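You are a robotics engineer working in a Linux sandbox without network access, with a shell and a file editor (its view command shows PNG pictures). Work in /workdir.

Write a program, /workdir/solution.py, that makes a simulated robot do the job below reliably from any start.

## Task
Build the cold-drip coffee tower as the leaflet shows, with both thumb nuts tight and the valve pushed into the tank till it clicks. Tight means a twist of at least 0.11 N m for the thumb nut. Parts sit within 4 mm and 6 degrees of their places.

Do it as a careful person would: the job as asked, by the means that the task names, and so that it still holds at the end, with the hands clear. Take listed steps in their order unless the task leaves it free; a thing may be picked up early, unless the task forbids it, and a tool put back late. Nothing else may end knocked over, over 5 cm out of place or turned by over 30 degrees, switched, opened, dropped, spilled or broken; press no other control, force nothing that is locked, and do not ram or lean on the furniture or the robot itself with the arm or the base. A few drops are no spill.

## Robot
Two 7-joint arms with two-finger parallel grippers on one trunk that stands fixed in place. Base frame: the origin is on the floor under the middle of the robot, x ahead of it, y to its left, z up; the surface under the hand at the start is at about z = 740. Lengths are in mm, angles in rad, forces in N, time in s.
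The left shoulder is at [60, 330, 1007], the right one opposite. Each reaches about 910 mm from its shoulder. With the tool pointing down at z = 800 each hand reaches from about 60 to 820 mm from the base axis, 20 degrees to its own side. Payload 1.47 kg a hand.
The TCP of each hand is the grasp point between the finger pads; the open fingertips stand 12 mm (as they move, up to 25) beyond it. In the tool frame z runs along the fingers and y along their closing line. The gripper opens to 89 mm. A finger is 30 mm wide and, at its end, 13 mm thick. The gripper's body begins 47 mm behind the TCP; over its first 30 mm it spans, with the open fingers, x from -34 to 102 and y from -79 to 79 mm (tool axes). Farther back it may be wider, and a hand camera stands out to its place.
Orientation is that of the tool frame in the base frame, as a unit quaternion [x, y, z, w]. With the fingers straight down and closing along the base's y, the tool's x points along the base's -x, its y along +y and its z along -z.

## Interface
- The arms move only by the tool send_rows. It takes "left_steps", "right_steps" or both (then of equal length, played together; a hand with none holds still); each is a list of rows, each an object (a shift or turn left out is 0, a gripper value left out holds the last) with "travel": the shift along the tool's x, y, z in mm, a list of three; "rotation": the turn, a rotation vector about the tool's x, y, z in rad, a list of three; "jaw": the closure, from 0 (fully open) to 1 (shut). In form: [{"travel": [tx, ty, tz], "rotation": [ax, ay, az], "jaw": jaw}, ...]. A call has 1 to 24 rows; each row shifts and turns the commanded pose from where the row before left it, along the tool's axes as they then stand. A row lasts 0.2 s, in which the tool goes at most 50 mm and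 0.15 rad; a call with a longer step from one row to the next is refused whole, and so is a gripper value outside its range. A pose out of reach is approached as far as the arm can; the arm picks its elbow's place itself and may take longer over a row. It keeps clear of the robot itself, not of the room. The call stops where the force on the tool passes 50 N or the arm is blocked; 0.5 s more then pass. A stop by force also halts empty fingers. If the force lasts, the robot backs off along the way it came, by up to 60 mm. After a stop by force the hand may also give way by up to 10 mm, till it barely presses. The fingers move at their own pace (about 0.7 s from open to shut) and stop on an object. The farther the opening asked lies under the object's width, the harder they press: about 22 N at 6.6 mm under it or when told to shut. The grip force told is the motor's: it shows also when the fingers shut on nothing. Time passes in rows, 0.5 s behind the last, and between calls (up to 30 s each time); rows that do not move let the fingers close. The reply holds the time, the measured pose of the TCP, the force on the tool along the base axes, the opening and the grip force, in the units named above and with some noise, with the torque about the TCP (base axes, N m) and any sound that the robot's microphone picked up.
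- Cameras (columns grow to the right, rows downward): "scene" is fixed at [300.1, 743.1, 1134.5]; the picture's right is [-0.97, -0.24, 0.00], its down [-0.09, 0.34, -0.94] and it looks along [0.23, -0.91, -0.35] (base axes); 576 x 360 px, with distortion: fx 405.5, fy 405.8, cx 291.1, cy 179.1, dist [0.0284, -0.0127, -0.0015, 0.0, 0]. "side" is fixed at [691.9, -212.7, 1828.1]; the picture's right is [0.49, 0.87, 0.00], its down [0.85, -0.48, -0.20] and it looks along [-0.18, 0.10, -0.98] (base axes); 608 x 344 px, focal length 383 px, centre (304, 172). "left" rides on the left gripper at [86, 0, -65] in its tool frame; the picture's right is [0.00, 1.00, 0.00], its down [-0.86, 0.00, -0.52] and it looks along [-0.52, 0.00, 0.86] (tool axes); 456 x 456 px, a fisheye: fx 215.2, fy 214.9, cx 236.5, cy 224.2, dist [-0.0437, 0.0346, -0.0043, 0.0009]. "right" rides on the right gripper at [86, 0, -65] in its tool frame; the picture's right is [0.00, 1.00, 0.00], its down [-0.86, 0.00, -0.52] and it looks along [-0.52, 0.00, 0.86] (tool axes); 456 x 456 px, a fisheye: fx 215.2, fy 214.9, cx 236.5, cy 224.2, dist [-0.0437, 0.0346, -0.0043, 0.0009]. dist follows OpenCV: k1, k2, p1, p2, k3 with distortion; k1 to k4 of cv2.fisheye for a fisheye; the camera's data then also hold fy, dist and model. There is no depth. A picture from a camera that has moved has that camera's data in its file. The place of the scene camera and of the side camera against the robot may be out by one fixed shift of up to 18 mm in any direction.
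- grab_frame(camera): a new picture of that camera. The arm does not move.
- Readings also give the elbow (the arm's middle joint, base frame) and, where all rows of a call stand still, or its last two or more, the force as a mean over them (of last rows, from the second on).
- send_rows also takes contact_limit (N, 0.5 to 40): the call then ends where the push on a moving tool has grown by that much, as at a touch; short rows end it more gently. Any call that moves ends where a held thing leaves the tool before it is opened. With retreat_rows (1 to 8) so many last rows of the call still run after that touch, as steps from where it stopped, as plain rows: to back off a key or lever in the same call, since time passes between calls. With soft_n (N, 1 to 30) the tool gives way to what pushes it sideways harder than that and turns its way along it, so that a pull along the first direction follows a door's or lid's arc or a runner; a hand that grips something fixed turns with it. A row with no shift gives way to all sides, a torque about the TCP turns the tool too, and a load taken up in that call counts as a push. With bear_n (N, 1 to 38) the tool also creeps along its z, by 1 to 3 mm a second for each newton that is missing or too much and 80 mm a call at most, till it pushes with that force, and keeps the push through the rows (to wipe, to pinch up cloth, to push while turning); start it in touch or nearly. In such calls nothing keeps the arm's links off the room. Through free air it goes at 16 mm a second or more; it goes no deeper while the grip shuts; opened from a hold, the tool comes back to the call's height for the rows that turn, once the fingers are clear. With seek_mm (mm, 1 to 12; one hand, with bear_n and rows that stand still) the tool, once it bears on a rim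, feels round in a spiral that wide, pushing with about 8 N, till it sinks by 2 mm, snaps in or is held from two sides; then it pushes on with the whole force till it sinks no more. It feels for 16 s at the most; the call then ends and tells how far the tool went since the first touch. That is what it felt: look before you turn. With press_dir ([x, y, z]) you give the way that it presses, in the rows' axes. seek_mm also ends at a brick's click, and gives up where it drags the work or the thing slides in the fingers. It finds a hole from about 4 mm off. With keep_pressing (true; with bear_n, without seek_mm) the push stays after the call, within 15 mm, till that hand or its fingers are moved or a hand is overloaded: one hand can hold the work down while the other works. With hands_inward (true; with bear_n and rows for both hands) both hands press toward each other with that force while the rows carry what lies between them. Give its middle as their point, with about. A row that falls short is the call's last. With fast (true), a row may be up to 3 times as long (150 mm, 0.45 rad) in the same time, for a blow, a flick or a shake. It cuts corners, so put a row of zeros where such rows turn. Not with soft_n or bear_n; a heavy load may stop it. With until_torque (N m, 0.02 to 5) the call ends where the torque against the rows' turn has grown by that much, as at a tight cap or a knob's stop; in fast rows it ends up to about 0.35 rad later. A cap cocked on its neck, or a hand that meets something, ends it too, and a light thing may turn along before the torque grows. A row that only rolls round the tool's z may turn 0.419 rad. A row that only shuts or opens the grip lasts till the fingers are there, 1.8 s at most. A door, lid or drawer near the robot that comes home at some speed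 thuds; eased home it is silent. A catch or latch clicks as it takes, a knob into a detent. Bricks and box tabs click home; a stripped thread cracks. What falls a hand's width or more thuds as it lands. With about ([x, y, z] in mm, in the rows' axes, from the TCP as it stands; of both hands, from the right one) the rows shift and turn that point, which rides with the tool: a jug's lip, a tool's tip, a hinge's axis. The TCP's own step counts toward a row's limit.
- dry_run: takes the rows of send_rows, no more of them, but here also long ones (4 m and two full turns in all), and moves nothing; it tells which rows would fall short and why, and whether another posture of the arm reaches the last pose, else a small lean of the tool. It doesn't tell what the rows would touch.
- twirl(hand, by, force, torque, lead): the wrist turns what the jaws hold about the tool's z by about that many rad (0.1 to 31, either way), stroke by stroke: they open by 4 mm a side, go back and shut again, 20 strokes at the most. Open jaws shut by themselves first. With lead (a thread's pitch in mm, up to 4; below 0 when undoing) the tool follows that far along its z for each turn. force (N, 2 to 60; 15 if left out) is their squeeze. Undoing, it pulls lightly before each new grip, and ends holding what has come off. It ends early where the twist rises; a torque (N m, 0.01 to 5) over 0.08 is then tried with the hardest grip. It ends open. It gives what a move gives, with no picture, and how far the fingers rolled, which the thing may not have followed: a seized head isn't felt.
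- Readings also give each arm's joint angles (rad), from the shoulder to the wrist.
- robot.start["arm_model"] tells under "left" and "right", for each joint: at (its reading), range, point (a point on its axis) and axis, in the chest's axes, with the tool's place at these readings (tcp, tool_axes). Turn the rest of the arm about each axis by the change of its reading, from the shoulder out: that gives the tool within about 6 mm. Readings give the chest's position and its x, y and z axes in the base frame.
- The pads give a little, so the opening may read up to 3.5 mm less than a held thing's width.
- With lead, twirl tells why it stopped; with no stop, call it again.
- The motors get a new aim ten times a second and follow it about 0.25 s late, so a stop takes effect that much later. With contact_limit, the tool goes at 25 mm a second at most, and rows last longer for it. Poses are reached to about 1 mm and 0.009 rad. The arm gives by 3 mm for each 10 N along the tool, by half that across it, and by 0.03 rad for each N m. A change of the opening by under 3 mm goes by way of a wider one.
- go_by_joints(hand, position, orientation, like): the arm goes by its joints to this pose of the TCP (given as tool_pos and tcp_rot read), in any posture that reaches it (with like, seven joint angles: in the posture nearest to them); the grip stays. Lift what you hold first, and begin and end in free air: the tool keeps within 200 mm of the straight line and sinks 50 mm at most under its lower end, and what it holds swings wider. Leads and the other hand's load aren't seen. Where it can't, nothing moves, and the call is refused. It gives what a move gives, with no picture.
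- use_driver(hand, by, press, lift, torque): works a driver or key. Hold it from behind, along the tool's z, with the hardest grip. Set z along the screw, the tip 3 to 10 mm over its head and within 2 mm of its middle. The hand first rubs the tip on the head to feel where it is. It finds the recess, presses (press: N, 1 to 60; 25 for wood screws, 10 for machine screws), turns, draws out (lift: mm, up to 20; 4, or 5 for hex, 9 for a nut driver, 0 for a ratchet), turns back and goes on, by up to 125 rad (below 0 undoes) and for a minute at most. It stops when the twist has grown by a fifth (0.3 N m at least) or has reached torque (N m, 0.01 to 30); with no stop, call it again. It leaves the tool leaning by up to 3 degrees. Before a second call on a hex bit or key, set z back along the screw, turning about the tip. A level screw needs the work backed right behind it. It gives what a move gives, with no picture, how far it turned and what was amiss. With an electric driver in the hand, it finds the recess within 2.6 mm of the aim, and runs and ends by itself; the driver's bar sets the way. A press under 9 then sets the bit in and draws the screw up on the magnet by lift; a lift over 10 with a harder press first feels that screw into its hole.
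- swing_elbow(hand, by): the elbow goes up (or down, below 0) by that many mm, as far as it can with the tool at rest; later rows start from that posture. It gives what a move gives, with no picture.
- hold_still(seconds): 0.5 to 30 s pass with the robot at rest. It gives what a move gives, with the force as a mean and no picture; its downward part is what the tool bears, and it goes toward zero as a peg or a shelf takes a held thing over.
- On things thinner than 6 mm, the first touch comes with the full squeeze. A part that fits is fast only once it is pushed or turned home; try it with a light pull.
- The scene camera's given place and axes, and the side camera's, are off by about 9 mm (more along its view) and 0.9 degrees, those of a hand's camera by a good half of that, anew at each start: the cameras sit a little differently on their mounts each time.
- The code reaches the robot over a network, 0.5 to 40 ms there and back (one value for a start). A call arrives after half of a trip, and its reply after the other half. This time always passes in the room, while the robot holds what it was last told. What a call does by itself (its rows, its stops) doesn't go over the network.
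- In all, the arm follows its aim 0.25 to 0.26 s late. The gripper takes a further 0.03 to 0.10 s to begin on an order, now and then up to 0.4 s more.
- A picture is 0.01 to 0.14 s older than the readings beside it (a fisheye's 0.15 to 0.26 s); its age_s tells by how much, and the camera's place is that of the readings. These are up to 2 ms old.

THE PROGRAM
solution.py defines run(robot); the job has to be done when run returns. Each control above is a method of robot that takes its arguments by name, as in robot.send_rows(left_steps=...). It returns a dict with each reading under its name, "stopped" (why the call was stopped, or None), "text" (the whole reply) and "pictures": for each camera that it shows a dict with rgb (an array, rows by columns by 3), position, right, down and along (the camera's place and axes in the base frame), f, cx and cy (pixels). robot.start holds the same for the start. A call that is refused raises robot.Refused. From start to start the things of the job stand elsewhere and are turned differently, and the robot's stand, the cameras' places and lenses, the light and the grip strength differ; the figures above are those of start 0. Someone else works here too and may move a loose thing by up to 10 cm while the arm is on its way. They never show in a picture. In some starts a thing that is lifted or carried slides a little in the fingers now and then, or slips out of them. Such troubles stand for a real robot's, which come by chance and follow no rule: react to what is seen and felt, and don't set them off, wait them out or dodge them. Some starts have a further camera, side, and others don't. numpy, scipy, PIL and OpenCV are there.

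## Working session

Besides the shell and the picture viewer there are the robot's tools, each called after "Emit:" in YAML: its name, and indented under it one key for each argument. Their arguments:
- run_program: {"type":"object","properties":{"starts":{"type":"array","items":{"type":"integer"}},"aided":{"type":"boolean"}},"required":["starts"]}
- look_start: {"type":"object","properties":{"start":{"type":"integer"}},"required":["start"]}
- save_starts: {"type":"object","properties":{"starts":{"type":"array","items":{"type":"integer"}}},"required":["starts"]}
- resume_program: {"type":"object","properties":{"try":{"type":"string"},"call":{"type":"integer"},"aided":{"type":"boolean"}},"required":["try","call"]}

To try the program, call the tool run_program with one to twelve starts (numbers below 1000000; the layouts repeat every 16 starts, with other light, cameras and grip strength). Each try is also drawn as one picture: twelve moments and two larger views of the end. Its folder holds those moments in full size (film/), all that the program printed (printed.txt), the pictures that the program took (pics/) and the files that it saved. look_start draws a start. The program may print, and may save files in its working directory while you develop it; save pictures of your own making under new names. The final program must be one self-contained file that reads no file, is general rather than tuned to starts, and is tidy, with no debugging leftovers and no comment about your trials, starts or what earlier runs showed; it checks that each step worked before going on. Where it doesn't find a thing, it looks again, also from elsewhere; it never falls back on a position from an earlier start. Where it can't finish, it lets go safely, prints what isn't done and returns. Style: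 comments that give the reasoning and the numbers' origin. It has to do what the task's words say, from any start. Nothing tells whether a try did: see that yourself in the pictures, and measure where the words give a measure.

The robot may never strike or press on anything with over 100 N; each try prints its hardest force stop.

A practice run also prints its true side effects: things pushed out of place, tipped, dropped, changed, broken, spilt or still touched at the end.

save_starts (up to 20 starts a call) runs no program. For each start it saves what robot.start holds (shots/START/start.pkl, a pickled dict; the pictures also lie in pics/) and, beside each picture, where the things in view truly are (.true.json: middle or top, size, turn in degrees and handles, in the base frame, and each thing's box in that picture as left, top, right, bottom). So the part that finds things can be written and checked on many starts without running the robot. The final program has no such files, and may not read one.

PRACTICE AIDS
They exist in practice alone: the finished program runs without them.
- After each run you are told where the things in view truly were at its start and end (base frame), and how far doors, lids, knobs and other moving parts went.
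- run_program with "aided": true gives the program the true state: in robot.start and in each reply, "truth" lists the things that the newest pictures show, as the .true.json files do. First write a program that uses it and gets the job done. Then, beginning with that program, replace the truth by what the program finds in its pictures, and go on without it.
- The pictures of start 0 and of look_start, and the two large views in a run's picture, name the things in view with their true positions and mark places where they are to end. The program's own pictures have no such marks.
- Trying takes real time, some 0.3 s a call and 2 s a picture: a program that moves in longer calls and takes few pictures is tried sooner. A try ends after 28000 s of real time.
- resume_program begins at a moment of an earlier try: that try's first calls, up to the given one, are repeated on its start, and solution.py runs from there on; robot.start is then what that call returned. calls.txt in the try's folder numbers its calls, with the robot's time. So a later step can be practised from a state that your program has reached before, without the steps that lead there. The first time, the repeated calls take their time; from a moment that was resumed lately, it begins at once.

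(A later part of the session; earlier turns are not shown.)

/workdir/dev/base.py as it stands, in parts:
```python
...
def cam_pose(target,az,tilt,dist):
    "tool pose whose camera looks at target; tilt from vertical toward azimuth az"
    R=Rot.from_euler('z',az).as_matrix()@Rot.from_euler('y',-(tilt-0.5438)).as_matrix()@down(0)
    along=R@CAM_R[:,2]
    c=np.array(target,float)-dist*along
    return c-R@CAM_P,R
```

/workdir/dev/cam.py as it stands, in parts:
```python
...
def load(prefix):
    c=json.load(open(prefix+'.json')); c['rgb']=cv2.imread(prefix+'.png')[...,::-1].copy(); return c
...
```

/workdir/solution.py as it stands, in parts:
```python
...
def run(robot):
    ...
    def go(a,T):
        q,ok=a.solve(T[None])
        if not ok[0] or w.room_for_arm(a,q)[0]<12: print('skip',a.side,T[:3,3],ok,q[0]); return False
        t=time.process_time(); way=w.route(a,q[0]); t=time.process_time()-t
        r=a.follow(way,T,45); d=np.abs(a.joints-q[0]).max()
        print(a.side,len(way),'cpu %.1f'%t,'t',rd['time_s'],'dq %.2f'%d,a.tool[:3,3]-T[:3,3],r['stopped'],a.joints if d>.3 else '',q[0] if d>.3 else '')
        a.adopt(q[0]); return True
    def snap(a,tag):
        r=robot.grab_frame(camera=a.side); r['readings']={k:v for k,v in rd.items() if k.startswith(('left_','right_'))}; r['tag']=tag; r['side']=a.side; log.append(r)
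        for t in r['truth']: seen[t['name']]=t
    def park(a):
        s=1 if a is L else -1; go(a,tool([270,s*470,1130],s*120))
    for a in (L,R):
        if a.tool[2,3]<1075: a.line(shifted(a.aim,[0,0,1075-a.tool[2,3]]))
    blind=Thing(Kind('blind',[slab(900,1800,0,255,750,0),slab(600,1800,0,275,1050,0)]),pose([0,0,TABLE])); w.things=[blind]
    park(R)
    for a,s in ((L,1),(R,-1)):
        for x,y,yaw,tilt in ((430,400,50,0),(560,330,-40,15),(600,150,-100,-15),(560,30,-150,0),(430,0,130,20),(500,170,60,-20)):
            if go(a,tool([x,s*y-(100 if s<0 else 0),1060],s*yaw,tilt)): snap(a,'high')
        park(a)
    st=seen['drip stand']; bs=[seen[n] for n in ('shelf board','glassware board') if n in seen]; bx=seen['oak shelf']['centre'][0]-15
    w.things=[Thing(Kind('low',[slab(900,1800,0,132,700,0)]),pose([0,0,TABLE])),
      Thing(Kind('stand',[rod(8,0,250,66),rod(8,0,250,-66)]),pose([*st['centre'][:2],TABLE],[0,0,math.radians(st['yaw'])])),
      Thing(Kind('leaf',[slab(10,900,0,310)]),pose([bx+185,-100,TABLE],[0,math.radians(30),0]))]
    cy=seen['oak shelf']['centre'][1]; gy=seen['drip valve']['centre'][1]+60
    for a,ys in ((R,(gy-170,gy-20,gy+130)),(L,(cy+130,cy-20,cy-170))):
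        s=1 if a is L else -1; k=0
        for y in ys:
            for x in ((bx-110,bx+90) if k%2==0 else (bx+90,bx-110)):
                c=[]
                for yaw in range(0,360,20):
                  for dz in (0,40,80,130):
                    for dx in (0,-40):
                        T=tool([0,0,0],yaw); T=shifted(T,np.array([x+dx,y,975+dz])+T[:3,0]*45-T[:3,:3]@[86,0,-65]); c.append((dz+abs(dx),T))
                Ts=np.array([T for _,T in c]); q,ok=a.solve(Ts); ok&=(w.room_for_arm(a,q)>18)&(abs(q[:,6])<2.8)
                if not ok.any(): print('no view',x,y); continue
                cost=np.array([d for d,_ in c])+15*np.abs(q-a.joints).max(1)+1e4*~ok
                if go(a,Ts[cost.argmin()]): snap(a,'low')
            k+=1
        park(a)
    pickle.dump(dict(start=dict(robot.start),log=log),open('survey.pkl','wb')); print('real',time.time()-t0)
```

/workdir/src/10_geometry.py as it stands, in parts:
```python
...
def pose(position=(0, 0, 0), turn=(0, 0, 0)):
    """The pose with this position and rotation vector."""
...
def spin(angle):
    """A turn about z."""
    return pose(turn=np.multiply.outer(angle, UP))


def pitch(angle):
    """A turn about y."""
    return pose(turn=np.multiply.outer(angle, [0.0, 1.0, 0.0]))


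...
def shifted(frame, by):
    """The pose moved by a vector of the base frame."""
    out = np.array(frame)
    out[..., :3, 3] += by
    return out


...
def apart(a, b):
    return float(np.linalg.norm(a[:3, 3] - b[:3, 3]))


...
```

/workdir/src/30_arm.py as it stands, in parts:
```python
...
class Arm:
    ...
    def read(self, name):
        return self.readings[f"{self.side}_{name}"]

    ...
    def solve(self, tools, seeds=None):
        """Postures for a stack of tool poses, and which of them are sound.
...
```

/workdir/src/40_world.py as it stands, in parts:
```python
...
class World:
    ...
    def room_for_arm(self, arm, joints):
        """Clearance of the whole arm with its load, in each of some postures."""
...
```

View /workdir/view/a.png

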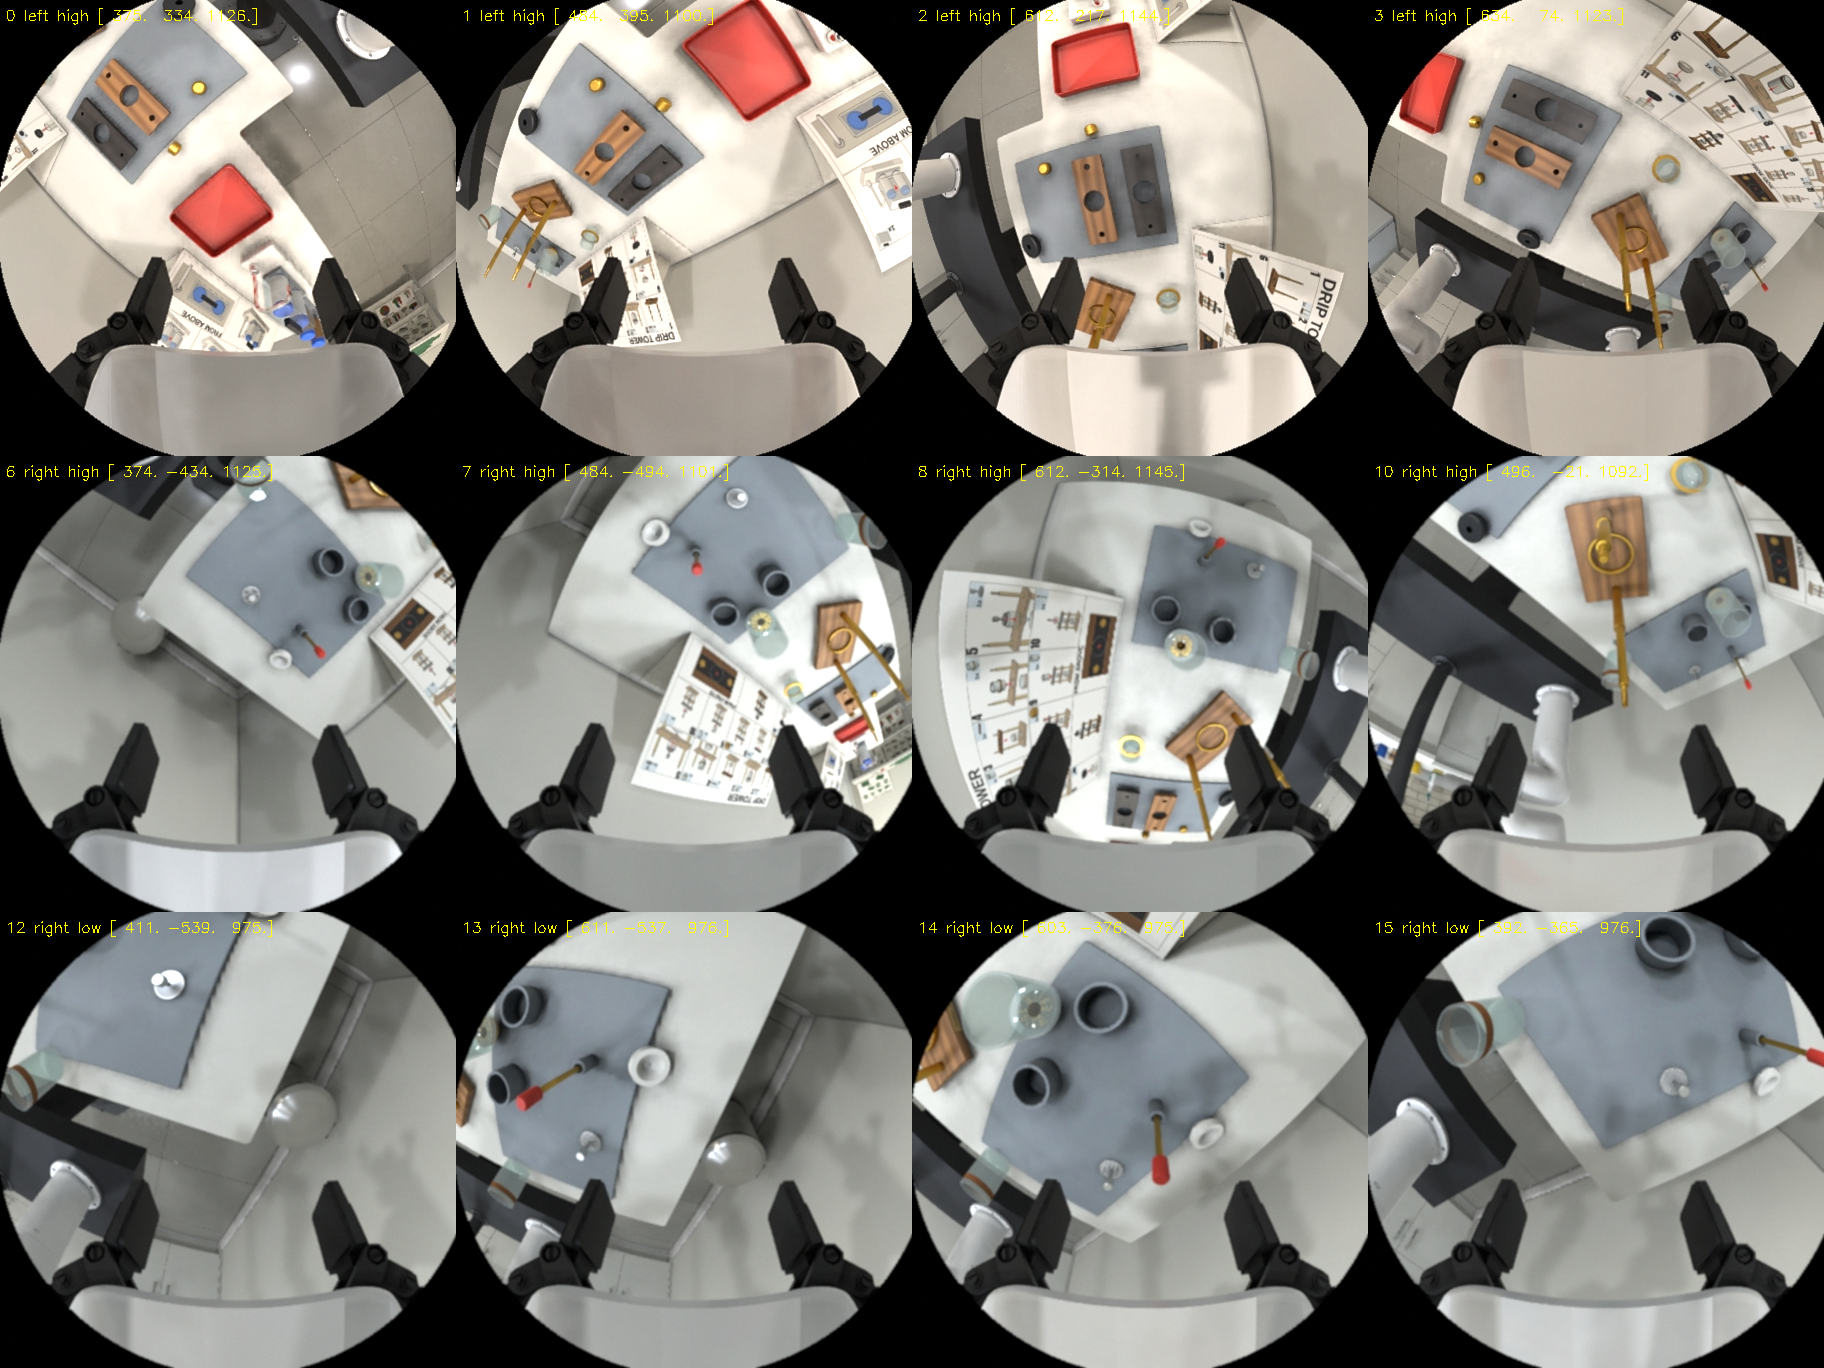

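```bash
cd /workdir; python - <<'E'
s=open('solution.py').read()
i=s.index("    for a,s in ((L,1),(R,-1)):"); j=s.index("    st=seen['drip stand']")
s=s[:i]+'''    def cam_pose(c,heading,back,z,tilt=0):
        T=pose()@spin(heading)@pitch(-math.radians(tilt))@TOOL_DOWN
        return shifted(T,np.array([c[0]-back*math.cos(heading),c[1]-back*math.sin(heading),z])-T[:3,:3]@[86,0,-65])
    for a,c in ((L,(530,150)),(R,(530,-300))):
        az=math.atan2(c[1]-a.shoulder[1],c[0]-a.shoulder[0])
        for h,tilt,back in ((30,15,200),(90,-15,110),(150,0,140),(210,-15,100),(270,15,190),(330,0,170)):
            T=cam_pose(c,az+math.radians(h),back,1125,tilt); T[2,3]=1060
            if go(a,T): snap(a,'high')
        if a is L: park(a)
'''+s[j:]
i=s.index("    for a,ys in ((R,"); j=s.index("    pickle.dump")
s=s[:i]+'''    for a,c,hs in ((R,(bx,gy-20),(325,255,180,105,35)),(R,(bx+20,(gy+cy)/2),(40,140,220,320)),(L,(bx,cy+20),(325,255,180,105,35))):
        if a is L: park(R)
        az=math.atan2(c[1]-a.shoulder[1],c[0]-a.shoulder[0])
        for h in hs:
            cs=[(dz+abs(dh)*1.5+abs(db),cam_pose(c,az+math.radians(h+dh),130+db,975+dz)) for dh in (0,-15,15,-30,30) for dz in (0,40,80,130) for db in (0,-50,40,-100)]
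            Ts=np.array([T for _,T in cs]); q,ok=a.solve(Ts); ok&=(w.room_for_arm(a,q)>18)&(abs(q[:,6])<2.8)
            if not ok.any(): print('no view',c,h); continue
            if go(a,Ts[(np.array([d for d,_ in cs])+1e4*~ok).argmin()]): snap(a,'low')
'''+s[j:]
s=s.replace("        print(a.side,len(way)","        if r['stopped'] or apart(a.tool,T)>4: print(a.side,len(way)")
open('solution.py','w').write(s)
E
```

```text
(no output)
```

Emit:
run_program:
  starts: [16,17,18,19,20,21,22,23,24,26,27,28]
  aided: true

```text
start 16: the program ran to its end; ended at 116 s after 66 calls; force stops 0; side effects: none; picture: runs/011_start16/film.png
truly, at the start (base frame, mm): drip stand middle [528.0, -130.0, 864.0], turned -90.0 degrees; small carafe middle [456.0, -346.0, 785.0], turned 100.0 degrees; oak shelf middle [537.0, 128.0, 765.0], turned -94.0 degrees; grounds chamber middle [672.0, -462.0, 783.0], turned 26.0 degrees; filter disc middle [604.0, -542.0, 759.0], turned -161.0 degrees; drip spreader middle [481.0, -555.0, 748.0], turned -45.0 degrees; black shelf middle [632.0, 121.0, 765.0], turned -94.0 degrees; water tank middle [647.0, -181.0, 788.0], turned 44.0 degrees; tank lid middle [384.0, 279.0, 753.0], turned 72.0 degrees; thumb nut middle [599.0, 260.0, 752.0], turned 171.0 degrees; thumb nut middle [491.0, 249.0, 757.0], turned -106.0 degrees; drip valve middle [585.0, -445.0, 809.0], turned -90.0 degrees; glassware board middle [525.0, -385.0, 762.0], turned -90.0 degrees; shelf board middle [522.0, 129.0, 750.0], turned -94.0 degrees
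truly, at the end (base frame, mm): drip stand middle [528.0, -130.0, 864.0], turned -90.0 degrees; small carafe middle [456.0, -346.0, 785.0], turned 100.0 degrees; oak shelf middle [537.0, 128.0, 765.0], turned -94.0 degrees; grounds chamber middle [672.0, -462.0, 783.0], turned 26.0 degrees; filter disc middle [604.0, -542.0, 759.0], turned -161.0 degrees; drip spreader middle [481.0, -555.0, 748.0], turned -45.0 degrees; black shelf middle [632.0, 121.0, 765.0], turned -94.0 degrees; water tank middle [647.0, -181.0, 788.0], turned 44.0 degrees; tank lid middle [384.0, 279.0, 753.0], turned 72.0 degrees; thumb nut middle [599.0, 260.0, 752.0], turned 171.0 degrees; thumb nut middle [491.0, 249.0, 757.0], turned -106.0 degrees; drip valve middle [585.0, -445.0, 809.0], turned -90.0 degrees; shelf board middle [522.0, 129.0, 750.0], turned -94.0 degrees; scrap tray middle [585.0, 460.0, 755.0], turned -90.0 degrees; tower leaflet middle [810.0, -120.0, 873.0], turned -90.0 degrees
real 129.4901192188263

start 17: the program ran to its end; ended at 116 s after 67 calls; force stops 0; side effects: none; picture: runs/011_start17/film.png
truly, at the start (base frame, mm): drip stand middle [588.0, -99.0, 864.0], turned -24.0 degrees; small carafe middle [745.0, -358.0, 785.0], turned -84.0 degrees; oak shelf middle [647.0, 182.0, 765.0], turned -93.0 degrees; grounds chamber middle [760.0, -208.0, 775.0], turned -164.0 degrees; filter disc middle [689.0, -483.0, 759.0], turned 34.0 degrees; drip spreader middle [584.0, -493.0, 748.0], turned -71.0 degrees; black shelf middle [742.0, 177.0, 765.0], turned -93.0 degrees; water tank middle [763.0, -13.0, 788.0], turned -172.0 degrees; tank lid middle [549.0, 358.0, 749.0], turned 75.0 degrees; thumb nut middle [517.0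, 143.0, 757.0], turned 154.0 degrees; thumb nut middle [626.0, 338.0, 749.0], turned -91.0 degrees; drip valve middle [685.0, -395.0, 809.0], turned -90.0 degrees; shelf board middle [632.0, 183.0, 750.0], turned -93.0 degrees; glassware board middle [625.0, -335.0, 762.0], turned -90.0 degrees
truly, at the end (base frame, mm): drip stand middle [588.0, -99.0, 864.0], turned -24.0 degrees; small carafe middle [745.0, -358.0, 785.0], turned -84.0 degrees; oak shelf middle [647.0, 182.0, 765.0], turned -93.0 degrees; grounds chamber middle [760.0, -208.0, 775.0], turned -164.0 degrees; filter disc middle [689.0, -483.0, 759.0], turned 34.0 degrees; drip spreader middle [584.0, -493.0, 748.0], turned -71.0 degrees; black shelf middle [742.0, 177.0, 765.0], turned -93.0 degrees; water tank middle [763.0, -13.0, 788.0], turned -172.0 degrees; tank lid middle [549.0, 358.0, 749.0], turned 75.0 degrees; thumb nut middle [517.0, 143.0, 757.0], turned 154.0 degrees; thumb nut middle [626.0, 338.0, 749.0], turned -91.0 degrees; drip valve middle [685.0, -395.0, 809.0], turned -90.0 degrees; shelf board middle [632.0, 183.0, 750.0], turned -93.0 degrees; slim stirrer tub middle [737.0, 335.0, 640.0], turned -90.0 degrees; scrap tray middle [685.0, 510.0, 755.0], turned -90.0 degrees; tub parts board middle [832.0, 245.0, 588.0], turned -90.0 degrees
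real 135.07250690460205

start 18: the program ran to its end; ended at 113 s after 64 calls; force stops 0; side effects: none; picture: runs/011_start18/film.png
truly, at the start (base frame, mm): drip stand middle [557.0, -139.0, 864.0], turned 95.0 degrees; small carafe middle [428.0, -342.0, 785.0], turned -18.0 degrees; oak shelf middle [488.0, 149.0, 765.0], turned -90.0 degrees; grounds chamber middle [525.0, -304.0, 783.0], turned -106.0 degrees; filter disc middle [313.0, -532.0, 759.0], turned -172.0 degrees; drip spreader middle [420.0, -559.0, 748.0], turned 118.0 degrees; black shelf middle [583.0, 150.0, 765.0], turned -90.0 degrees; water tank middle [589.0, -440.0, 796.0], turned 162.0 degrees; tank lid middle [361.0, 144.0, 756.0], turned 69.0 degrees; thumb nut middle [350.0, 241.0, 757.0], turned -179.0 degrees; thumb nut middle [480.0, 308.0, 749.0], turned 56.0 degrees; drip valve middle [531.0, -439.0, 809.0], turned -92.0 degrees; shelf board middle [473.0, 149.0, 750.0], turned -90.0 degrees; glassware board middle [473.0, -378.0, 762.0], turned -92.0 degrees; tower leaflet middle [758.0, -64.0, 873.0], turned -88.0 degrees; scrap tray middle [535.0, 460.0, 755.0], turned -90.0 degrees
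truly, at the end (base frame, mm): drip stand middle [557.0, -139.0, 864.0], turned 95.0 degrees; small carafe middle [428.0, -342.0, 785.0], turned -18.0 degrees; oak shelf middle [488.0, 149.0, 765.0], turned -90.0 degrees; grounds chamber middle [525.0, -304.0, 783.0], turned -106.0 degrees; filter disc middle [313.0, -532.0, 759.0], turned -172.0 degrees; drip spreader middle [420.0, -559.0, 748.0], turned 118.0 degrees; black shelf middle [583.0, 150.0, 765.0], turned -90.0 degrees; water tank middle [589.0, -440.0, 796.0], turned 162.0 degrees; tank lid middle [361.0, 144.0, 756.0], turned 69.0 degrees; thumb nut middle [350.0, 241.0, 757.0], turned -179.0 degrees; thumb nut middle [480.0, 308.0, 749.0], turned 56.0 degrees; drip valve middle [531.0, -439.0, 809.0], turned -92.0 degrees; shelf board middle [473.0, 149.0, 750.0], turned -90.0 degrees; scrap tray middle [535.0, 460.0, 755.0], turned -90.0 degrees; tower leaflet middle [758.0, -64.0, 873.0], turned -88.0 degrees; glassware board middle [473.0, -378.0, 762.0], turned -92.0 degrees
real 131.70011401176453

start 19: the program ran to its end; ended at 117 s after 67 calls; force stops 0; side effects: none; picture: runs/011_start19/film.png
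truly, at the start (base frame, mm): drip stand middle [438.0, -105.0, 864.0], turned 59.0 degrees; small carafe middle [295.0, -305.0, 782.0], turned 127.0 degrees; oak shelf middle [494.0, 166.0, 765.0], turned -89.0 degrees; grounds chamber middle [602.0, -64.0, 775.0], turned -36.0 degrees; filter disc middle [427.0, -460.0, 767.0], turned 39.0 degrees; drip spreader middle [550.0, -511.0, 754.0], turned 25.0 degrees; black shelf middle [589.0, 167.0, 765.0], turned -89.0 degrees; water tank middle [548.0, -279.0, 796.0], turned 142.0 degrees; tank lid middle [315.0, 94.0, 755.0], turned 161.0 degrees; thumb nut middle [509.0, 303.0, 753.0], turned -169.0 degrees; thumb nut middle [399.0, 251.0, 757.0], turned -142.0 degrees; drip valve middle [535.0, -445.0, 809.0], turned -90.0 degrees; scrap tray middle [535.0, 460.0, 755.0], turned -90.0 degrees; shelf board middle [479.0, 166.0, 750.0], turned -89.0 degrees; glassware board middle [475.0, -385.0, 762.0], turned -90.0 degrees; fresh cartridge middle [540.0, 668.0, 825.0], turned -90.0 degrees
truly, at the end (base frame, mm): drip stand middle [438.0, -105.0, 864.0], turned 59.0 degrees; small carafe middle [295.0, -305.0, 782.0], turned 127.0 degrees; oak shelf middle [494.0, 166.0, 765.0], turned -89.0 degrees; grounds chamber middle [602.0, -64.0, 775.0], turned -36.0 degrees; filter disc middle [427.0, -460.0, 767.0], turned 39.0 degrees; drip spreader middle [550.0, -511.0, 754.0], turned 25.0 degrees; black shelf middle [589.0, 167.0, 765.0], turned -89.0 degrees; water tank middle [548.0, -279.0, 796.0], turned 142.0 degrees; tank lid middle [315.0, 94.0, 755.0], turned 161.0 degrees; thumb nut middle [509.0, 303.0, 753.0], turned -169.0 degrees; thumb nut middle [399.0, 251.0, 757.0], turned -142.0 degrees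; drip valve middle [535.0, -445.0, 809.0], turned -90.0 degrees; shelf board middle [479.0, 166.0, 750.0], turned -89.0 degrees; scrap tray middle [535.0, 460.0, 755.0], turned -90.0 degrees; glassware board middle [475.0, -385.0, 762.0], turned -90.0 degrees
real 137.5040991306305

start 20: the program ran to its end; ended at 118 s after 67 calls; force stops 0; side effects: none; picture: runs/011_start20/film.png
truly, at the start (base frame, mm): drip stand middle [636.0, -65.0, 864.0], turned -4.0 degrees; small carafe middle [768.0, -344.0, 785.0], turned 74.0 degrees; oak shelf middle [651.0, 136.0, 765.0], turned -90.0 degrees; grounds chamber middle [668.0, -295.0, 783.0], turned 83.0 degrees; filter disc middle [620.0, -446.0, 767.0], turned -79.0 degrees; drip spreader middle [476.0, -391.0, 756.0], turned -27.0 degrees; black shelf middle [746.0, 135.0, 765.0], turned -90.0 degrees; water tank middle [731.0, -186.0, 788.0], turned -69.0 degrees; tank lid middle [551.0, 346.0, 749.0], turned 73.0 degrees; thumb nut middle [489.0, 156.0, 757.0], turned -47.0 degrees; thumb nut middle [578.0, 198.0, 757.0], turned 51.0 degrees; drip valve middle [687.0, -411.0, 809.0], turned -83.0 degrees; shelf board middle [636.0, 136.0, 750.0], turned -90.0 degrees; glassware board middle [620.0, -358.0, 762.0], turned -83.0 degrees
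truly, at the end (base frame, mm): drip stand middle [636.0, -65.0, 864.0], turned -4.0 degrees; small carafe middle [768.0, -344.0, 785.0], turned 74.0 degrees; oak shelf middle [651.0, 136.0, 765.0], turned -90.0 degrees; grounds chamber middle [668.0, -295.0, 783.0], turned 83.0 degrees; filter disc middle [620.0, -446.0, 767.0], turned -79.0 degrees; drip spreader middle [476.0, -391.0, 756.0], turned -27.0 degrees; black shelf middle [746.0, 135.0, 765.0], turned -90.0 degrees; water tank middle [769.0, -145.0, 776.0], turned -60.0 degrees; tank lid middle [551.0, 346.0, 749.0], turned 73.0 degrees; thumb nut middle [489.0, 156.0, 757.0], turned -47.0 degrees; thumb nut middle [578.0, 198.0, 757.0], turned 51.0 degrees; drip valve middle [687.0, -411.0, 809.0], turned -83.0 degrees; shelf board middle [636.0, 136.0, 750.0], turned -90.0 degrees; tower leaflet middle [918.0, -13.0, 873.0], turned -91.0 degrees; scrap tray middle [685.0, 510.0, 755.0], turned -90.0 degrees
real 137.00842261314392

start 21: the program ran to its end; ended at 121 s after 65 calls; force stops 0; side effects: none; picture: runs/011_start21/film.png
truly, at the start (base frame, mm): drip stand middle [596.0, 14.0, 864.0], turned -23.0 degrees; small carafe middle [514.0, -428.0, 782.0], turned 162.0 degrees; oak shelf middle [640.0, 245.0, 765.0], turned -90.0 degrees; grounds chamber middle [595.0, -145.0, 775.0], turned -160.0 degrees; filter disc middle [705.0, -432.0, 759.0], turned 158.0 degrees; drip spreader middle [761.0, -318.0, 756.0], turned 3.0 degrees; black shelf middle [735.0, 245.0, 765.0], turned -90.0 degrees; water tank middle [619.0, -310.0, 796.0], turned -39.0 degrees; tank lid middle [467.0, 190.0, 756.0], turned 3.0 degrees; thumb nut middle [576.0, 283.0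, 757.0], turned 153.0 degrees; thumb nut middle [455.0, 358.0, 753.0], turned -161.0 degrees; drip valve middle [685.0, -345.0, 809.0], turned -90.0 degrees; shelf board middle [625.0, 245.0, 750.0], turned -90.0 degrees; glassware board middle [625.0, -285.0, 762.0], turned -90.0 degrees; scrap tray middle [685.0, 560.0, 755.0], turned -90.0 degrees
truly, at the end (base frame, mm): drip stand middle [596.0, 14.0, 864.0], turned -23.0 degrees; small carafe middle [514.0, -428.0, 782.0], turned 162.0 degrees; oak shelf middle [640.0, 245.0, 765.0], turned -90.0 degrees; grounds chamber middle [595.0, -145.0, 775.0], turned -160.0 degrees; filter disc middle [705.0, -432.0, 759.0], turned 158.0 degrees; drip spreader middle [761.0, -318.0, 756.0], turned 3.0 degrees; black shelf middle [735.0, 245.0, 765.0], turned -90.0 degrees; water tank middle [619.0, -310.0, 796.0], turned -39.0 degrees; tank lid middle [467.0, 190.0, 756.0], turned 3.0 degrees; thumb nut middle [576.0, 283.0, 757.0], turned 153.0 degrees; thumb nut middle [455.0, 358.0, 753.0], turned -161.0 degrees; drip valve middle [685.0, -345.0, 809.0], turned -90.0 degrees; shelf board middle [625.0, 245.0, 750.0], turned -90.0 degrees; scrap tray middle [685.0, 560.0, 755.0], turned -90.0 degrees; tower leaflet middle [908.0, 21.0, 873.0], turned -93.0 degrees
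real 129.08174586296082

start 22: the program ran to its end; ended at 114 s after 64 calls; force stops 0; side effects: none; picture: runs/011_start22/film.png
truly, at the start (base frame, mm): drip stand middle [560.0, -203.0, 864.0], turned -19.0 degrees; small carafe middle [536.0, -591.0, 777.0], turned -50.0 degrees; oak shelf middle [532.0, 116.0, 765.0], turned -87.0 degrees; grounds chamber middle [456.0, -365.0, 783.0], turned 63.0 degrees; filter disc middle [594.0, -403.0, 767.0], turned 64.0 degrees; drip spreader middle [672.0, -415.0, 756.0], turned 89.0 degrees; black shelf middle [627.0, 120.0, 765.0], turned -87.0 degrees; water tank middle [503.0, -494.0, 796.0], turned -108.0 degrees; tank lid middle [430.0, 82.0, 756.0], turned -80.0 degrees; thumb nut middle [459.0, 152.0, 757.0], turned -166.0 degrees; thumb nut middle [342.0, 36.0, 752.0], turned -81.0 degrees; drip valve middle [585.0, -495.0, 809.0], turned -90.0 degrees; shelf board middle [517.0, 115.0, 750.0], turned -87.0 degrees; glassware board middle [525.0, -435.0, 762.0], turned -90.0 degrees
truly, at the end (base frame, mm): drip stand middle [560.0, -203.0, 864.0], turned -19.0 degrees; small carafe middle [536.0, -591.0, 777.0], turned -50.0 degrees; oak shelf middle [532.0, 116.0, 765.0], turned -87.0 degrees; grounds chamber middle [456.0, -365.0, 783.0], turned 63.0 degrees; filter disc middle [594.0, -403.0, 767.0], turned 64.0 degrees; drip spreader middle [672.0, -415.0, 756.0], turned 89.0 degrees; black shelf middle [627.0, 120.0, 765.0], turned -87.0 degrees; water tank middle [503.0, -494.0, 796.0], turned -108.0 degrees; tank lid middle [430.0, 82.0, 756.0], turned -80.0 degrees; thumb nut middle [459.0, 152.0, 757.0], turned -166.0 degrees; thumb nut middle [342.0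, 36.0, 752.0], turned -81.0 degrees; drip valve middle [585.0, -495.0, 809.0], turned -90.0 degrees; shelf board middle [517.0, 115.0, 750.0], turned -87.0 degrees; scrap tray middle [585.0, 410.0, 755.0], turned -90.0 degrees; tower leaflet middle [805.0, -129.0, 873.0], turned -89.0 degrees
real 140.25755858421326

start 23: the program ran to its end; ended at 113 s after 63 calls; force stops 0; side effects: none; picture: runs/011_start23/film.png
truly, at the start (base frame, mm): drip stand middle [701.0, -114.0, 864.0], turned 172.0 degrees; small carafe middle [556.0, -254.0, 785.0], turned 89.0 degrees; oak shelf middle [693.0, 177.0, 765.0], turned -90.0 degrees; grounds chamber middle [746.0, -488.0, 775.0], turned 45.0 degrees; filter disc middle [661.0, -341.0, 767.0], turned 116.0 degrees; drip spreader middle [578.0, -507.0, 748.0], turned 148.0 degrees; black shelf middle [788.0, 177.0, 765.0], turned -90.0 degrees; water tank middle [610.0, -427.0, 796.0], turned 164.0 degrees; tank lid middle [582.0, 192.0, 756.0], turned 149.0 degrees; thumb nut middle [709.0, 349.0, 749.0], turned 45.0 degrees; thumb nut middle [503.0, 203.0, 749.0], turned -164.0 degrees; drip valve middle [735.0, -395.0, 809.0], turned -90.0 degrees; shelf board middle [678.0, 177.0, 750.0], turned -90.0 degrees
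truly, at the end (base frame, mm): drip stand middle [701.0, -114.0, 864.0], turned 172.0 degrees; small carafe middle [556.0, -254.0, 785.0], turned 89.0 degrees; oak shelf middle [693.0, 177.0, 765.0], turned -90.0 degrees; grounds chamber middle [746.0, -488.0, 775.0], turned 45.0 degrees; filter disc middle [661.0, -341.0, 767.0], turned 116.0 degrees; drip spreader middle [578.0, -507.0, 748.0], turned 148.0 degrees; black shelf middle [788.0, 177.0, 765.0], turned -90.0 degrees; water tank middle [610.0, -427.0, 796.0], turned 164.0 degrees; tank lid middle [582.0, 192.0, 756.0], turned 149.0 degrees; thumb nut middle [709.0, 349.0, 749.0], turned 45.0 degrees; thumb nut middle [503.0, 203.0, 749.0], turned -164.0 degrees; drip valve middle [735.0, -395.0, 809.0], turned -90.0 degrees; shelf board middle [678.0, 177.0, 750.0], turned -90.0 degrees; scrap tray middle [735.0, 510.0, 755.0], turned -90.0 degrees
real 128.0692174434662

start 24: the program ran to its end; ended at 117 s after 66 calls; force stops 0; side effects: none; picture: runs/011_start24/film.png
truly, at the start (base frame, mm): drip stand middle [554.0, -79.0, 864.0], turned 0.0 degrees; small carafe middle [697.0, -373.0, 785.0], turned 138.0 degrees; oak shelf middle [592.0, 150.0, 765.0], turned -87.0 degrees; grounds chamber middle [571.0, -455.0, 783.0], turned 90.0 degrees; filter disc middle [442.0, -297.0, 767.0], turned 63.0 degrees; drip spreader middle [417.0, -459.0, 755.0], turned -169.0 degrees; black shelf middle [687.0, 155.0, 765.0], turned -87.0 degrees; water tank middle [693.0, -193.0, 788.0], turned 148.0 degrees; tank lid middle [550.0, 331.0, 749.0], turned 105.0 degrees; thumb nut middle [405.0, 222.0, 754.0], turned -152.0 degrees; thumb nut middle [527.0, 179.0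, 757.0], turned 103.0 degrees; drip valve middle [640.0, -411.0, 809.0], turned -88.0 degrees; shelf board middle [577.0, 149.0, 750.0], turned -87.0 degrees; glassware board middle [579.0, -353.0, 762.0], turned -88.0 degrees
truly, at the end (base frame, mm): drip stand middle [554.0, -79.0, 864.0], turned 0.0 degrees; small carafe middle [697.0, -373.0, 785.0], turned 138.0 degrees; oak shelf middle [592.0, 150.0, 765.0], turned -87.0 degrees; grounds chamber middle [571.0, -455.0, 783.0], turned 90.0 degrees; filter disc middle [442.0, -297.0, 767.0], turned 63.0 degrees; drip spreader middle [417.0, -459.0, 755.0], turned -169.0 degrees; black shelf middle [687.0, 155.0, 765.0], turned -87.0 degrees; water tank middle [693.0, -193.0, 788.0], turned 148.0 degrees; tank lid middle [550.0, 331.0, 749.0], turned 105.0 degrees; thumb nut middle [405.0, 222.0, 754.0], turned -152.0 degrees; thumb nut middle [527.0, 179.0, 757.0], turned 103.0 degrees; drip valve middle [640.0, -411.0, 809.0], turned -88.0 degrees; shelf board middle [577.0, 149.0, 750.0], turned -87.0 degrees; scrap tray middle [635.0, 510.0, 755.0], turned -90.0 degrees; tower leaflet middle [864.0, -120.0, 873.0], turned -88.0 degrees
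real 130.9600384235382

start 26: the program ran to its end; ended at 114 s after 65 calls; force stops 0; side effects: none; picture: runs/011_start26/film.png
truly, at the start (base frame, mm): drip stand middle [468.0, -52.0, 864.0], turned 86.0 degrees; small carafe middle [514.0, -331.0, 785.0], turned 174.0 degrees; oak shelf middle [540.0, 195.0, 765.0], turned -90.0 degrees; grounds chamber middle [562.0, -485.0, 764.0], turned 28.0 degrees; filter disc middle [587.0, -299.0, 767.0], turned 99.0 degrees; drip spreader middle [684.0, -479.0, 748.0], turned 49.0 degrees; black shelf middle [635.0, 195.0, 765.0], turned -90.0 degrees; water tank middle [619.0, -205.0, 796.0], turned -28.0 degrees; tank lid middle [445.0, 176.0, 756.0], turned 69.0 degrees; thumb nut middle [450.0, 323.0, 754.0], turned -173.0 degrees; thumb nut middle [353.0, 134.0, 753.0], turned 69.0 degrees; drip valve middle [594.0, -363.0, 809.0], turned -87.0 degrees; glassware board middle [530.0, -306.0, 762.0], turned -87.0 degrees; shelf board middle [525.0, 195.0, 750.0], turned -90.0 degrees
truly, at the end (base frame, mm): drip stand middle [468.0, -52.0, 864.0], turned 86.0 degrees; small carafe middle [514.0, -331.0, 785.0], turned 174.0 degrees; oak shelf middle [540.0, 195.0, 765.0], turned -90.0 degrees; grounds chamber middle [562.0, -485.0, 764.0], turned 28.0 degrees; filter disc middle [587.0, -299.0, 767.0], turned 99.0 degrees; drip spreader middle [684.0, -479.0, 748.0], turned 49.0 degrees; black shelf middle [635.0, 195.0, 765.0], turned -90.0 degrees; water tank middle [619.0, -205.0, 796.0], turned -28.0 degrees; tank lid middle [445.0, 176.0, 756.0], turned 69.0 degrees; thumb nut middle [450.0, 323.0, 754.0], turned -173.0 degrees; thumb nut middle [353.0, 134.0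, 753.0], turned 69.0 degrees; drip valve middle [594.0, -363.0, 809.0], turned -87.0 degrees; shelf board middle [525.0, 195.0, 750.0], turned -90.0 degrees; scrap tray middle [585.0, 510.0, 755.0], turned -90.0 degrees; tower leaflet middle [819.0, -69.0, 873.0], turned -89.0 degrees
real 120.77621817588806

start 27: the program ran to its end; ended at 115 s after 65 calls; force stops 0; side effects: none; picture: runs/011_start27/film.png
truly, at the start (base frame, mm): drip stand middle [565.0, -227.0, 864.0], turned -83.0 degrees; small carafe middle [657.0, -656.0, 777.0], turned -160.0 degrees; oak shelf middle [640.0, 45.0, 765.0], turned -90.0 degrees; grounds chamber middle [697.0, -466.0, 783.0], turned 106.0 degrees; filter disc middle [639.0, -547.0, 767.0], turned 32.0 degrees; drip spreader middle [570.0, -604.0, 756.0], turned 148.0 degrees; black shelf middle [735.0, 45.0, 765.0], turned -90.0 degrees; water tank middle [703.0, -154.0, 788.0], turned 169.0 degrees; tank lid middle [466.0, 100.0, 756.0], turned 1.0 degrees; thumb nut middle [579.0, 67.0, 757.0], turned 85.0 degrees; thumb nut middle [556.0, 190.0, 749.0], turned -10.0 degrees; drip valve middle [685.0, -545.0, 809.0], turned -90.0 degrees; shelf board middle [625.0, 45.0, 750.0], turned -90.0 degrees; glassware board middle [625.0, -485.0, 762.0], turned -90.0 degrees
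truly, at the end (base frame, mm): drip stand middle [565.0, -227.0, 864.0], turned -83.0 degrees; small carafe middle [657.0, -656.0, 777.0], turned -160.0 degrees; oak shelf middle [640.0, 45.0, 765.0], turned -90.0 degrees; grounds chamber middle [697.0, -466.0, 783.0], turned 106.0 degrees; filter disc middle [639.0, -547.0, 767.0], turned 32.0 degrees; drip spreader middle [570.0, -604.0, 756.0], turned 148.0 degrees; black shelf middle [735.0, 45.0, 765.0], turned -90.0 degrees; water tank middle [703.0, -154.0, 788.0], turned 169.0 degrees; tank lid middle [466.0, 100.0, 756.0], turned 1.0 degrees; thumb nut middle [579.0, 67.0, 757.0], turned 85.0 degrees; thumb nut middle [556.0, 190.0, 749.0], turned -10.0 degrees; drip valve middle [685.0, -545.0, 809.0], turned -90.0 degrees; shelf board middle [625.0, 45.0, 750.0], turned -90.0 degrees; scrap tray middle [685.0, 360.0, 755.0], turned -90.0 degrees; tower leaflet middle [913.0, -226.0, 873.0], turned -88.0 degrees
real 132.7500705718994

start 28: the program ran to its end; ended at 113 s after 66 calls; force stops 0; side effects: none; picture: runs/011_start28/film.png
truly, at the start (base frame, mm): drip stand middle [471.0, -57.0, 864.0], turned 179.0 degrees; small carafe middle [480.0, -304.0, 785.0], turned 101.0 degrees; oak shelf middle [549.0, 176.0, 765.0], turned -91.0 degrees; grounds chamber middle [743.0, -415.0, 764.0], turned -81.0 degrees; filter disc middle [512.0, -506.0, 759.0], turned -71.0 degrees; drip spreader middle [676.0, -322.0, 756.0], turned -110.0 degrees; black shelf middle [644.0, 174.0, 765.0], turned -91.0 degrees; water tank middle [623.0, -53.0, 788.0], turned -162.0 degrees; tank lid middle [364.0, 161.0, 754.0], turned -77.0 degrees; thumb nut middle [411.0, 334.0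, 749.0], turned -18.0 degrees; thumb nut middle [414.0, 248.0, 757.0], turned 101.0 degrees; drip valve middle [585.0, -395.0, 809.0], turned -90.0 degrees; shelf board middle [534.0, 177.0, 750.0], turned -91.0 degrees; glassware board middle [525.0, -335.0, 762.0], turned -90.0 degrees
truly, at the end (base frame, mm): drip stand middle [471.0, -57.0, 864.0], turned 179.0 degrees; small carafe middle [480.0, -304.0, 785.0], turned 101.0 degrees; oak shelf middle [549.0, 176.0, 765.0], turned -91.0 degrees; grounds chamber middle [743.0, -415.0, 764.0], turned -81.0 degrees; filter disc middle [512.0, -506.0, 759.0], turned -71.0 degrees; drip spreader middle [676.0, -322.0, 756.0], turned -110.0 degrees; black shelf middle [644.0, 174.0, 765.0], turned -91.0 degrees; water tank middle [623.0, -112.0, 776.0], turned -169.0 degrees; tank lid middle [364.0, 161.0, 754.0], turned -77.0 degrees; thumb nut middle [411.0, 334.0, 749.0], turned -18.0 degrees; thumb nut middle [414.0, 248.0, 757.0], turned 101.0 degrees; drip valve middle [585.0, -395.0, 809.0], turned -90.0 degrees; shelf board middle [534.0, 177.0, 750.0], turned -91.0 degrees; scrap tray middle [585.0, 510.0, 755.0], turned -90.0 degrees; tower leaflet middle [817.0, -65.0, 873.0], turned -91.0 degrees
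real 134.8057677745819
```

```bash
cd /workdir; python - <<'E'
import pickle
for s in (20,28):
    d=pickle.load(open(f'runs/011_start{s}/survey.pkl','rb')); last=None
    for i,r in enumerate(d['log']):
        for t in r['truth']:
            if t['name']=='water tank':
                k=(t['centre'],t['tilt'],t['yaw'])
                if k!=last: print(s,i,r['side'],r['tag'],k,r['readings'][r['side']+'_tool_pos'])
                last=k
E
grep -c . runs/011_start20/calls.txt; grep grab runs/011_start20/calls.txt | tr '\n' ' '
```

```text
20 0 left high ([731.0, -186.0, 788.0], 0, -69.0) [430.6, 134.2, 1060.2]
20 18 right low ([769.0, -145.0, 776.0], 51, -60.0) [725.5, -155.1, 909.7]
28 0 left high ([623.0, -53.0, 788.0], 0, -162.0) [431.3, 134.2, 1060.0]
28 18 right low ([623.0, -106.0, 776.0], 60, -172.0) [636.6, -98.9, 909.7]
28 19 right low ([623.0, -112.0, 776.0], 51, -169.0) [606.5, -13.1, 909.6]
67
6 9.5 s grab_frame 8 12.3 s grab_frame 10 15.2 s grab_frame 12 18.1 s grab_frame 14 20.9 s grab_frame 16 23.8 s grab_frame 23 41.6 s grab_frame 25 44.5 s grab_frame 27 47.3 s grab_frame 29 50.2 s grab_frame 31 53.0 s grab_frame 33 55.9 s grab_frame 35 59.0 s grab_frame 37 63.0 s grab_frame 39 66.3 s grab_frame 41 69.7 s grab_frame 44 74.4 s grab_frame 46 76.8 s grab_frame 48 80.3 s grab_frame 51 86.9 s grab_frame 53 91.4 s grab_frame 57 102.5 s grab_frame 60 107.2 s grab_frame 62 110.6 s grab_frame 64 114.0 s grab_frame 67 118.5 s grab_frame 
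```

Emit:
run_program:
  starts: [29,30,31,57]
  aided: true

```text
start 29: the program ran to its end; ended at 117 s after 66 calls; force stops 0; side effects: none; picture: runs/012_start29/film.png
truly, at the start (base frame, mm): drip stand middle [587.0, -181.0, 864.0], turned 52.0 degrees; small carafe middle [627.0, -563.0, 783.0], turned -150.0 degrees; oak shelf middle [643.0, 84.0, 765.0], turned -91.0 degrees; grounds chamber middle [739.0, -154.0, 775.0], turned -138.0 degrees; filter disc middle [459.0, -380.0, 763.0], turned 132.0 degrees; drip spreader middle [549.0, -405.0, 756.0], turned -137.0 degrees; black shelf middle [738.0, 83.0, 765.0], turned -91.0 degrees; water tank middle [795.0, -472.0, 788.0], turned -41.0 degrees; tank lid middle [538.0, 102.0, 756.0], turned -173.0 degrees; thumb nut middle [693.0, 211.0, 754.0], turned -108.0 degrees; thumb nut middle [471.0, 241.0, 749.0], turned -173.0 degrees; drip valve middle [688.0, -493.0, 809.0], turned -92.0 degrees; shelf board middle [628.0, 85.0, 750.0], turned -91.0 degrees
truly, at the end (base frame, mm): drip stand middle [587.0, -181.0, 864.0], turned 52.0 degrees; small carafe middle [627.0, -563.0, 783.0], turned -150.0 degrees; oak shelf middle [643.0, 84.0, 765.0], turned -91.0 degrees; grounds chamber middle [739.0, -154.0, 775.0], turned -138.0 degrees; filter disc middle [459.0, -380.0, 763.0], turned 132.0 degrees; drip spreader middle [549.0, -405.0, 756.0], turned -137.0 degrees; black shelf middle [738.0, 83.0, 765.0], turned -91.0 degrees; water tank middle [795.0, -472.0, 788.0], turned -41.0 degrees; tank lid middle [538.0, 102.0, 756.0], turned -173.0 degrees; thumb nut middle [693.0, 211.0, 754.0], turned -108.0 degrees; thumb nut middle [471.0, 241.0, 749.0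], turned -173.0 degrees; drip valve middle [688.0, -493.0, 809.0], turned -92.0 degrees; shelf board middle [628.0, 85.0, 750.0], turned -91.0 degrees; scrap tray middle [685.0, 410.0, 755.0], turned -90.0 degrees; tower leaflet middle [910.0, -170.0, 873.0], turned -90.0 degrees
real 122.68192267417908

start 30: the program ran to its end; ended at 116 s after 66 calls; force stops 0; side effects: none; picture: runs/012_start30/film.png
truly, at the start (base frame, mm): drip stand middle [561.0, -211.0, 864.0], turned -93.0 degrees; small carafe middle [477.0, -511.0, 785.0], turned 150.0 degrees; oak shelf middle [640.0, 45.0, 765.0], turned -90.0 degrees; grounds chamber middle [556.0, -367.0, 783.0], turned -31.0 degrees; filter disc middle [499.0, -671.0, 759.0], turned -100.0 degrees; drip spreader middle [620.0, -582.0, 756.0], turned -56.0 degrees; black shelf middle [735.0, 45.0, 765.0], turned -90.0 degrees; water tank middle [735.0, -299.0, 788.0], turned 111.0 degrees; tank lid middle [556.0, 32.0, 756.0], turned 43.0 degrees; thumb nut middle [495.0, 151.0, 757.0], turned -124.0 degrees; thumb nut middle [554.0, 179.0, 749.0], turned -98.0 degrees; drip valve middle [685.0, -545.0, 809.0], turned -90.0 degrees; shelf board middle [625.0, 45.0, 750.0], turned -90.0 degrees
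truly, at the end (base frame, mm): drip stand middle [561.0, -211.0, 864.0], turned -93.0 degrees; small carafe middle [477.0, -511.0, 785.0], turned 150.0 degrees; oak shelf middle [640.0, 45.0, 765.0], turned -90.0 degrees; grounds chamber middle [556.0, -367.0, 783.0], turned -31.0 degrees; filter disc middle [499.0, -671.0, 759.0], turned -100.0 degrees; drip spreader middle [620.0, -582.0, 756.0], turned -56.0 degrees; black shelf middle [735.0, 45.0, 765.0], turned -90.0 degrees; water tank middle [735.0, -299.0, 788.0], turned 111.0 degrees; tank lid middle [556.0, 32.0, 756.0], turned 43.0 degrees; thumb nut middle [495.0, 151.0, 757.0], turned -124.0 degrees; thumb nut middle [554.0, 179.0, 749.0], turned -98.0 degrees; drip valve middle [685.0, -545.0, 809.0], turned -90.0 degrees; shelf board middle [625.0, 45.0, 750.0], turned -90.0 degrees; scrap tray middle [685.0, 360.0, 755.0], turned -90.0 degrees; tower leaflet middle [906.0, -216.0, 873.0], turned -90.0 degrees
real 115.95128107070923

start 31: the program ran to its end; ended at 111 s after 64 calls; force stops 0; side effects: none; picture: runs/012_start31/film.png
truly, at the start (base frame, mm): drip stand middle [525.0, -173.0, 864.0], turned 120.0 degrees; small carafe middle [580.0, -439.0, 785.0], turned -102.0 degrees; oak shelf middle [590.0, 95.0, 765.0], turned -90.0 degrees; grounds chamber middle [718.0, -219.0, 775.0], turned -74.0 degrees; filter disc middle [632.0, -570.0, 763.0], turned -16.0 degrees; drip spreader middle [495.0, -356.0, 756.0], turned -136.0 degrees; black shelf middle [685.0, 95.0, 765.0], turned -90.0 degrees; water tank middle [693.0, -129.0, 788.0], turned -15.0 degrees; tank lid middle [437.0, 61.0, 756.0], turned 42.0 degrees; thumb nut middle [592.0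, 257.0, 749.0], turned -41.0 degrees; thumb nut middle [516.0, 93.0, 757.0], turned 59.0 degrees; drip valve middle [635.0, -495.0, 809.0], turned -90.0 degrees; glassware board middle [575.0, -435.0, 762.0], turned -90.0 degrees; shelf board middle [575.0, 95.0, 750.0], turned -90.0 degrees
truly, at the end (base frame, mm): drip stand middle [525.0, -173.0, 864.0], turned 120.0 degrees; small carafe middle [580.0, -439.0, 785.0], turned -102.0 degrees; oak shelf middle [590.0, 95.0, 765.0], turned -90.0 degrees; grounds chamber middle [718.0, -219.0, 775.0], turned -74.0 degrees; filter disc middle [632.0, -570.0, 763.0], turned -16.0 degrees; drip spreader middle [495.0, -356.0, 756.0], turned -136.0 degrees; black shelf middle [685.0, 95.0, 765.0], turned -90.0 degrees; water tank middle [693.0, -129.0, 788.0], turned -15.0 degrees; tank lid middle [437.0, 61.0, 756.0], turned 42.0 degrees; thumb nut middle [592.0, 257.0, 749.0], turned -41.0 degrees; thumb nut middle [516.0, 93.0, 757.0], turned 59.0 degrees; drip valve middle [635.0, -495.0, 809.0], turned -90.0 degrees; shelf board middle [575.0, 95.0, 750.0], turned -90.0 degrees; scrap tray middle [635.0, 410.0, 755.0], turned -90.0 degrees; tower leaflet middle [872.0, -176.0, 873.0], turned -90.0 degrees
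real 108.70060324668884

start 57: the program ran to its end; ended at 114 s after 66 calls; force stops 0; side effects: none; picture: runs/012_start57/film.png
truly, at the start (base frame, mm): drip stand middle [508.0, -64.0, 864.0], turned 8.0 degrees; small carafe middle [432.0, -316.0, 785.0], turned 27.0 degrees; oak shelf middle [590.0, 145.0, 765.0], turned -90.0 degrees; grounds chamber middle [664.0, -241.0, 775.0], turned 175.0 degrees; filter disc middle [449.0, -564.0, 759.0], turned 125.0 degrees; drip spreader middle [538.0, -448.0, 756.0], turned 24.0 degrees; black shelf middle [685.0, 145.0, 765.0], turned -90.0 degrees; water tank middle [569.0, -181.0, 788.0], turned 97.0 degrees; tank lid middle [488.0, 304.0, 749.0], turned 22.0 degrees; thumb nut middle [428.0, 160.0, 757.0], turned 85.0 degrees; thumb nut middle [485.0, 184.0, 757.0], turned 39.0 degrees; drip valve middle [635.0, -445.0, 809.0], turned -90.0 degrees; shelf board middle [575.0, 145.0, 750.0], turned -90.0 degrees; glassware board middle [575.0, -385.0, 762.0], turned -90.0 degrees
truly, at the end (base frame, mm): drip stand middle [508.0, -64.0, 864.0], turned 8.0 degrees; small carafe middle [432.0, -316.0, 785.0], turned 27.0 degrees; oak shelf middle [590.0, 145.0, 765.0], turned -90.0 degrees; grounds chamber middle [664.0, -241.0, 775.0], turned 175.0 degrees; filter disc middle [449.0, -564.0, 759.0], turned 125.0 degrees; drip spreader middle [538.0, -448.0, 756.0], turned 24.0 degrees; black shelf middle [685.0, 145.0, 765.0], turned -90.0 degrees; water tank middle [569.0, -181.0, 788.0], turned 97.0 degrees; tank lid middle [488.0, 304.0, 749.0], turned 22.0 degrees; thumb nut middle [428.0, 160.0, 757.0], turned 85.0 degrees; thumb nut middle [485.0, 184.0, 757.0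], turned 39.0 degrees; drip valve middle [635.0, -445.0, 809.0], turned -90.0 degrees; shelf board middle [575.0, 145.0, 750.0], turned -90.0 degrees; scrap tray middle [635.0, 460.0, 755.0], turned -90.0 degrees; tower leaflet middle [859.0, -149.0, 873.0], turned -88.0 degrees
real 123.95411705970764
```

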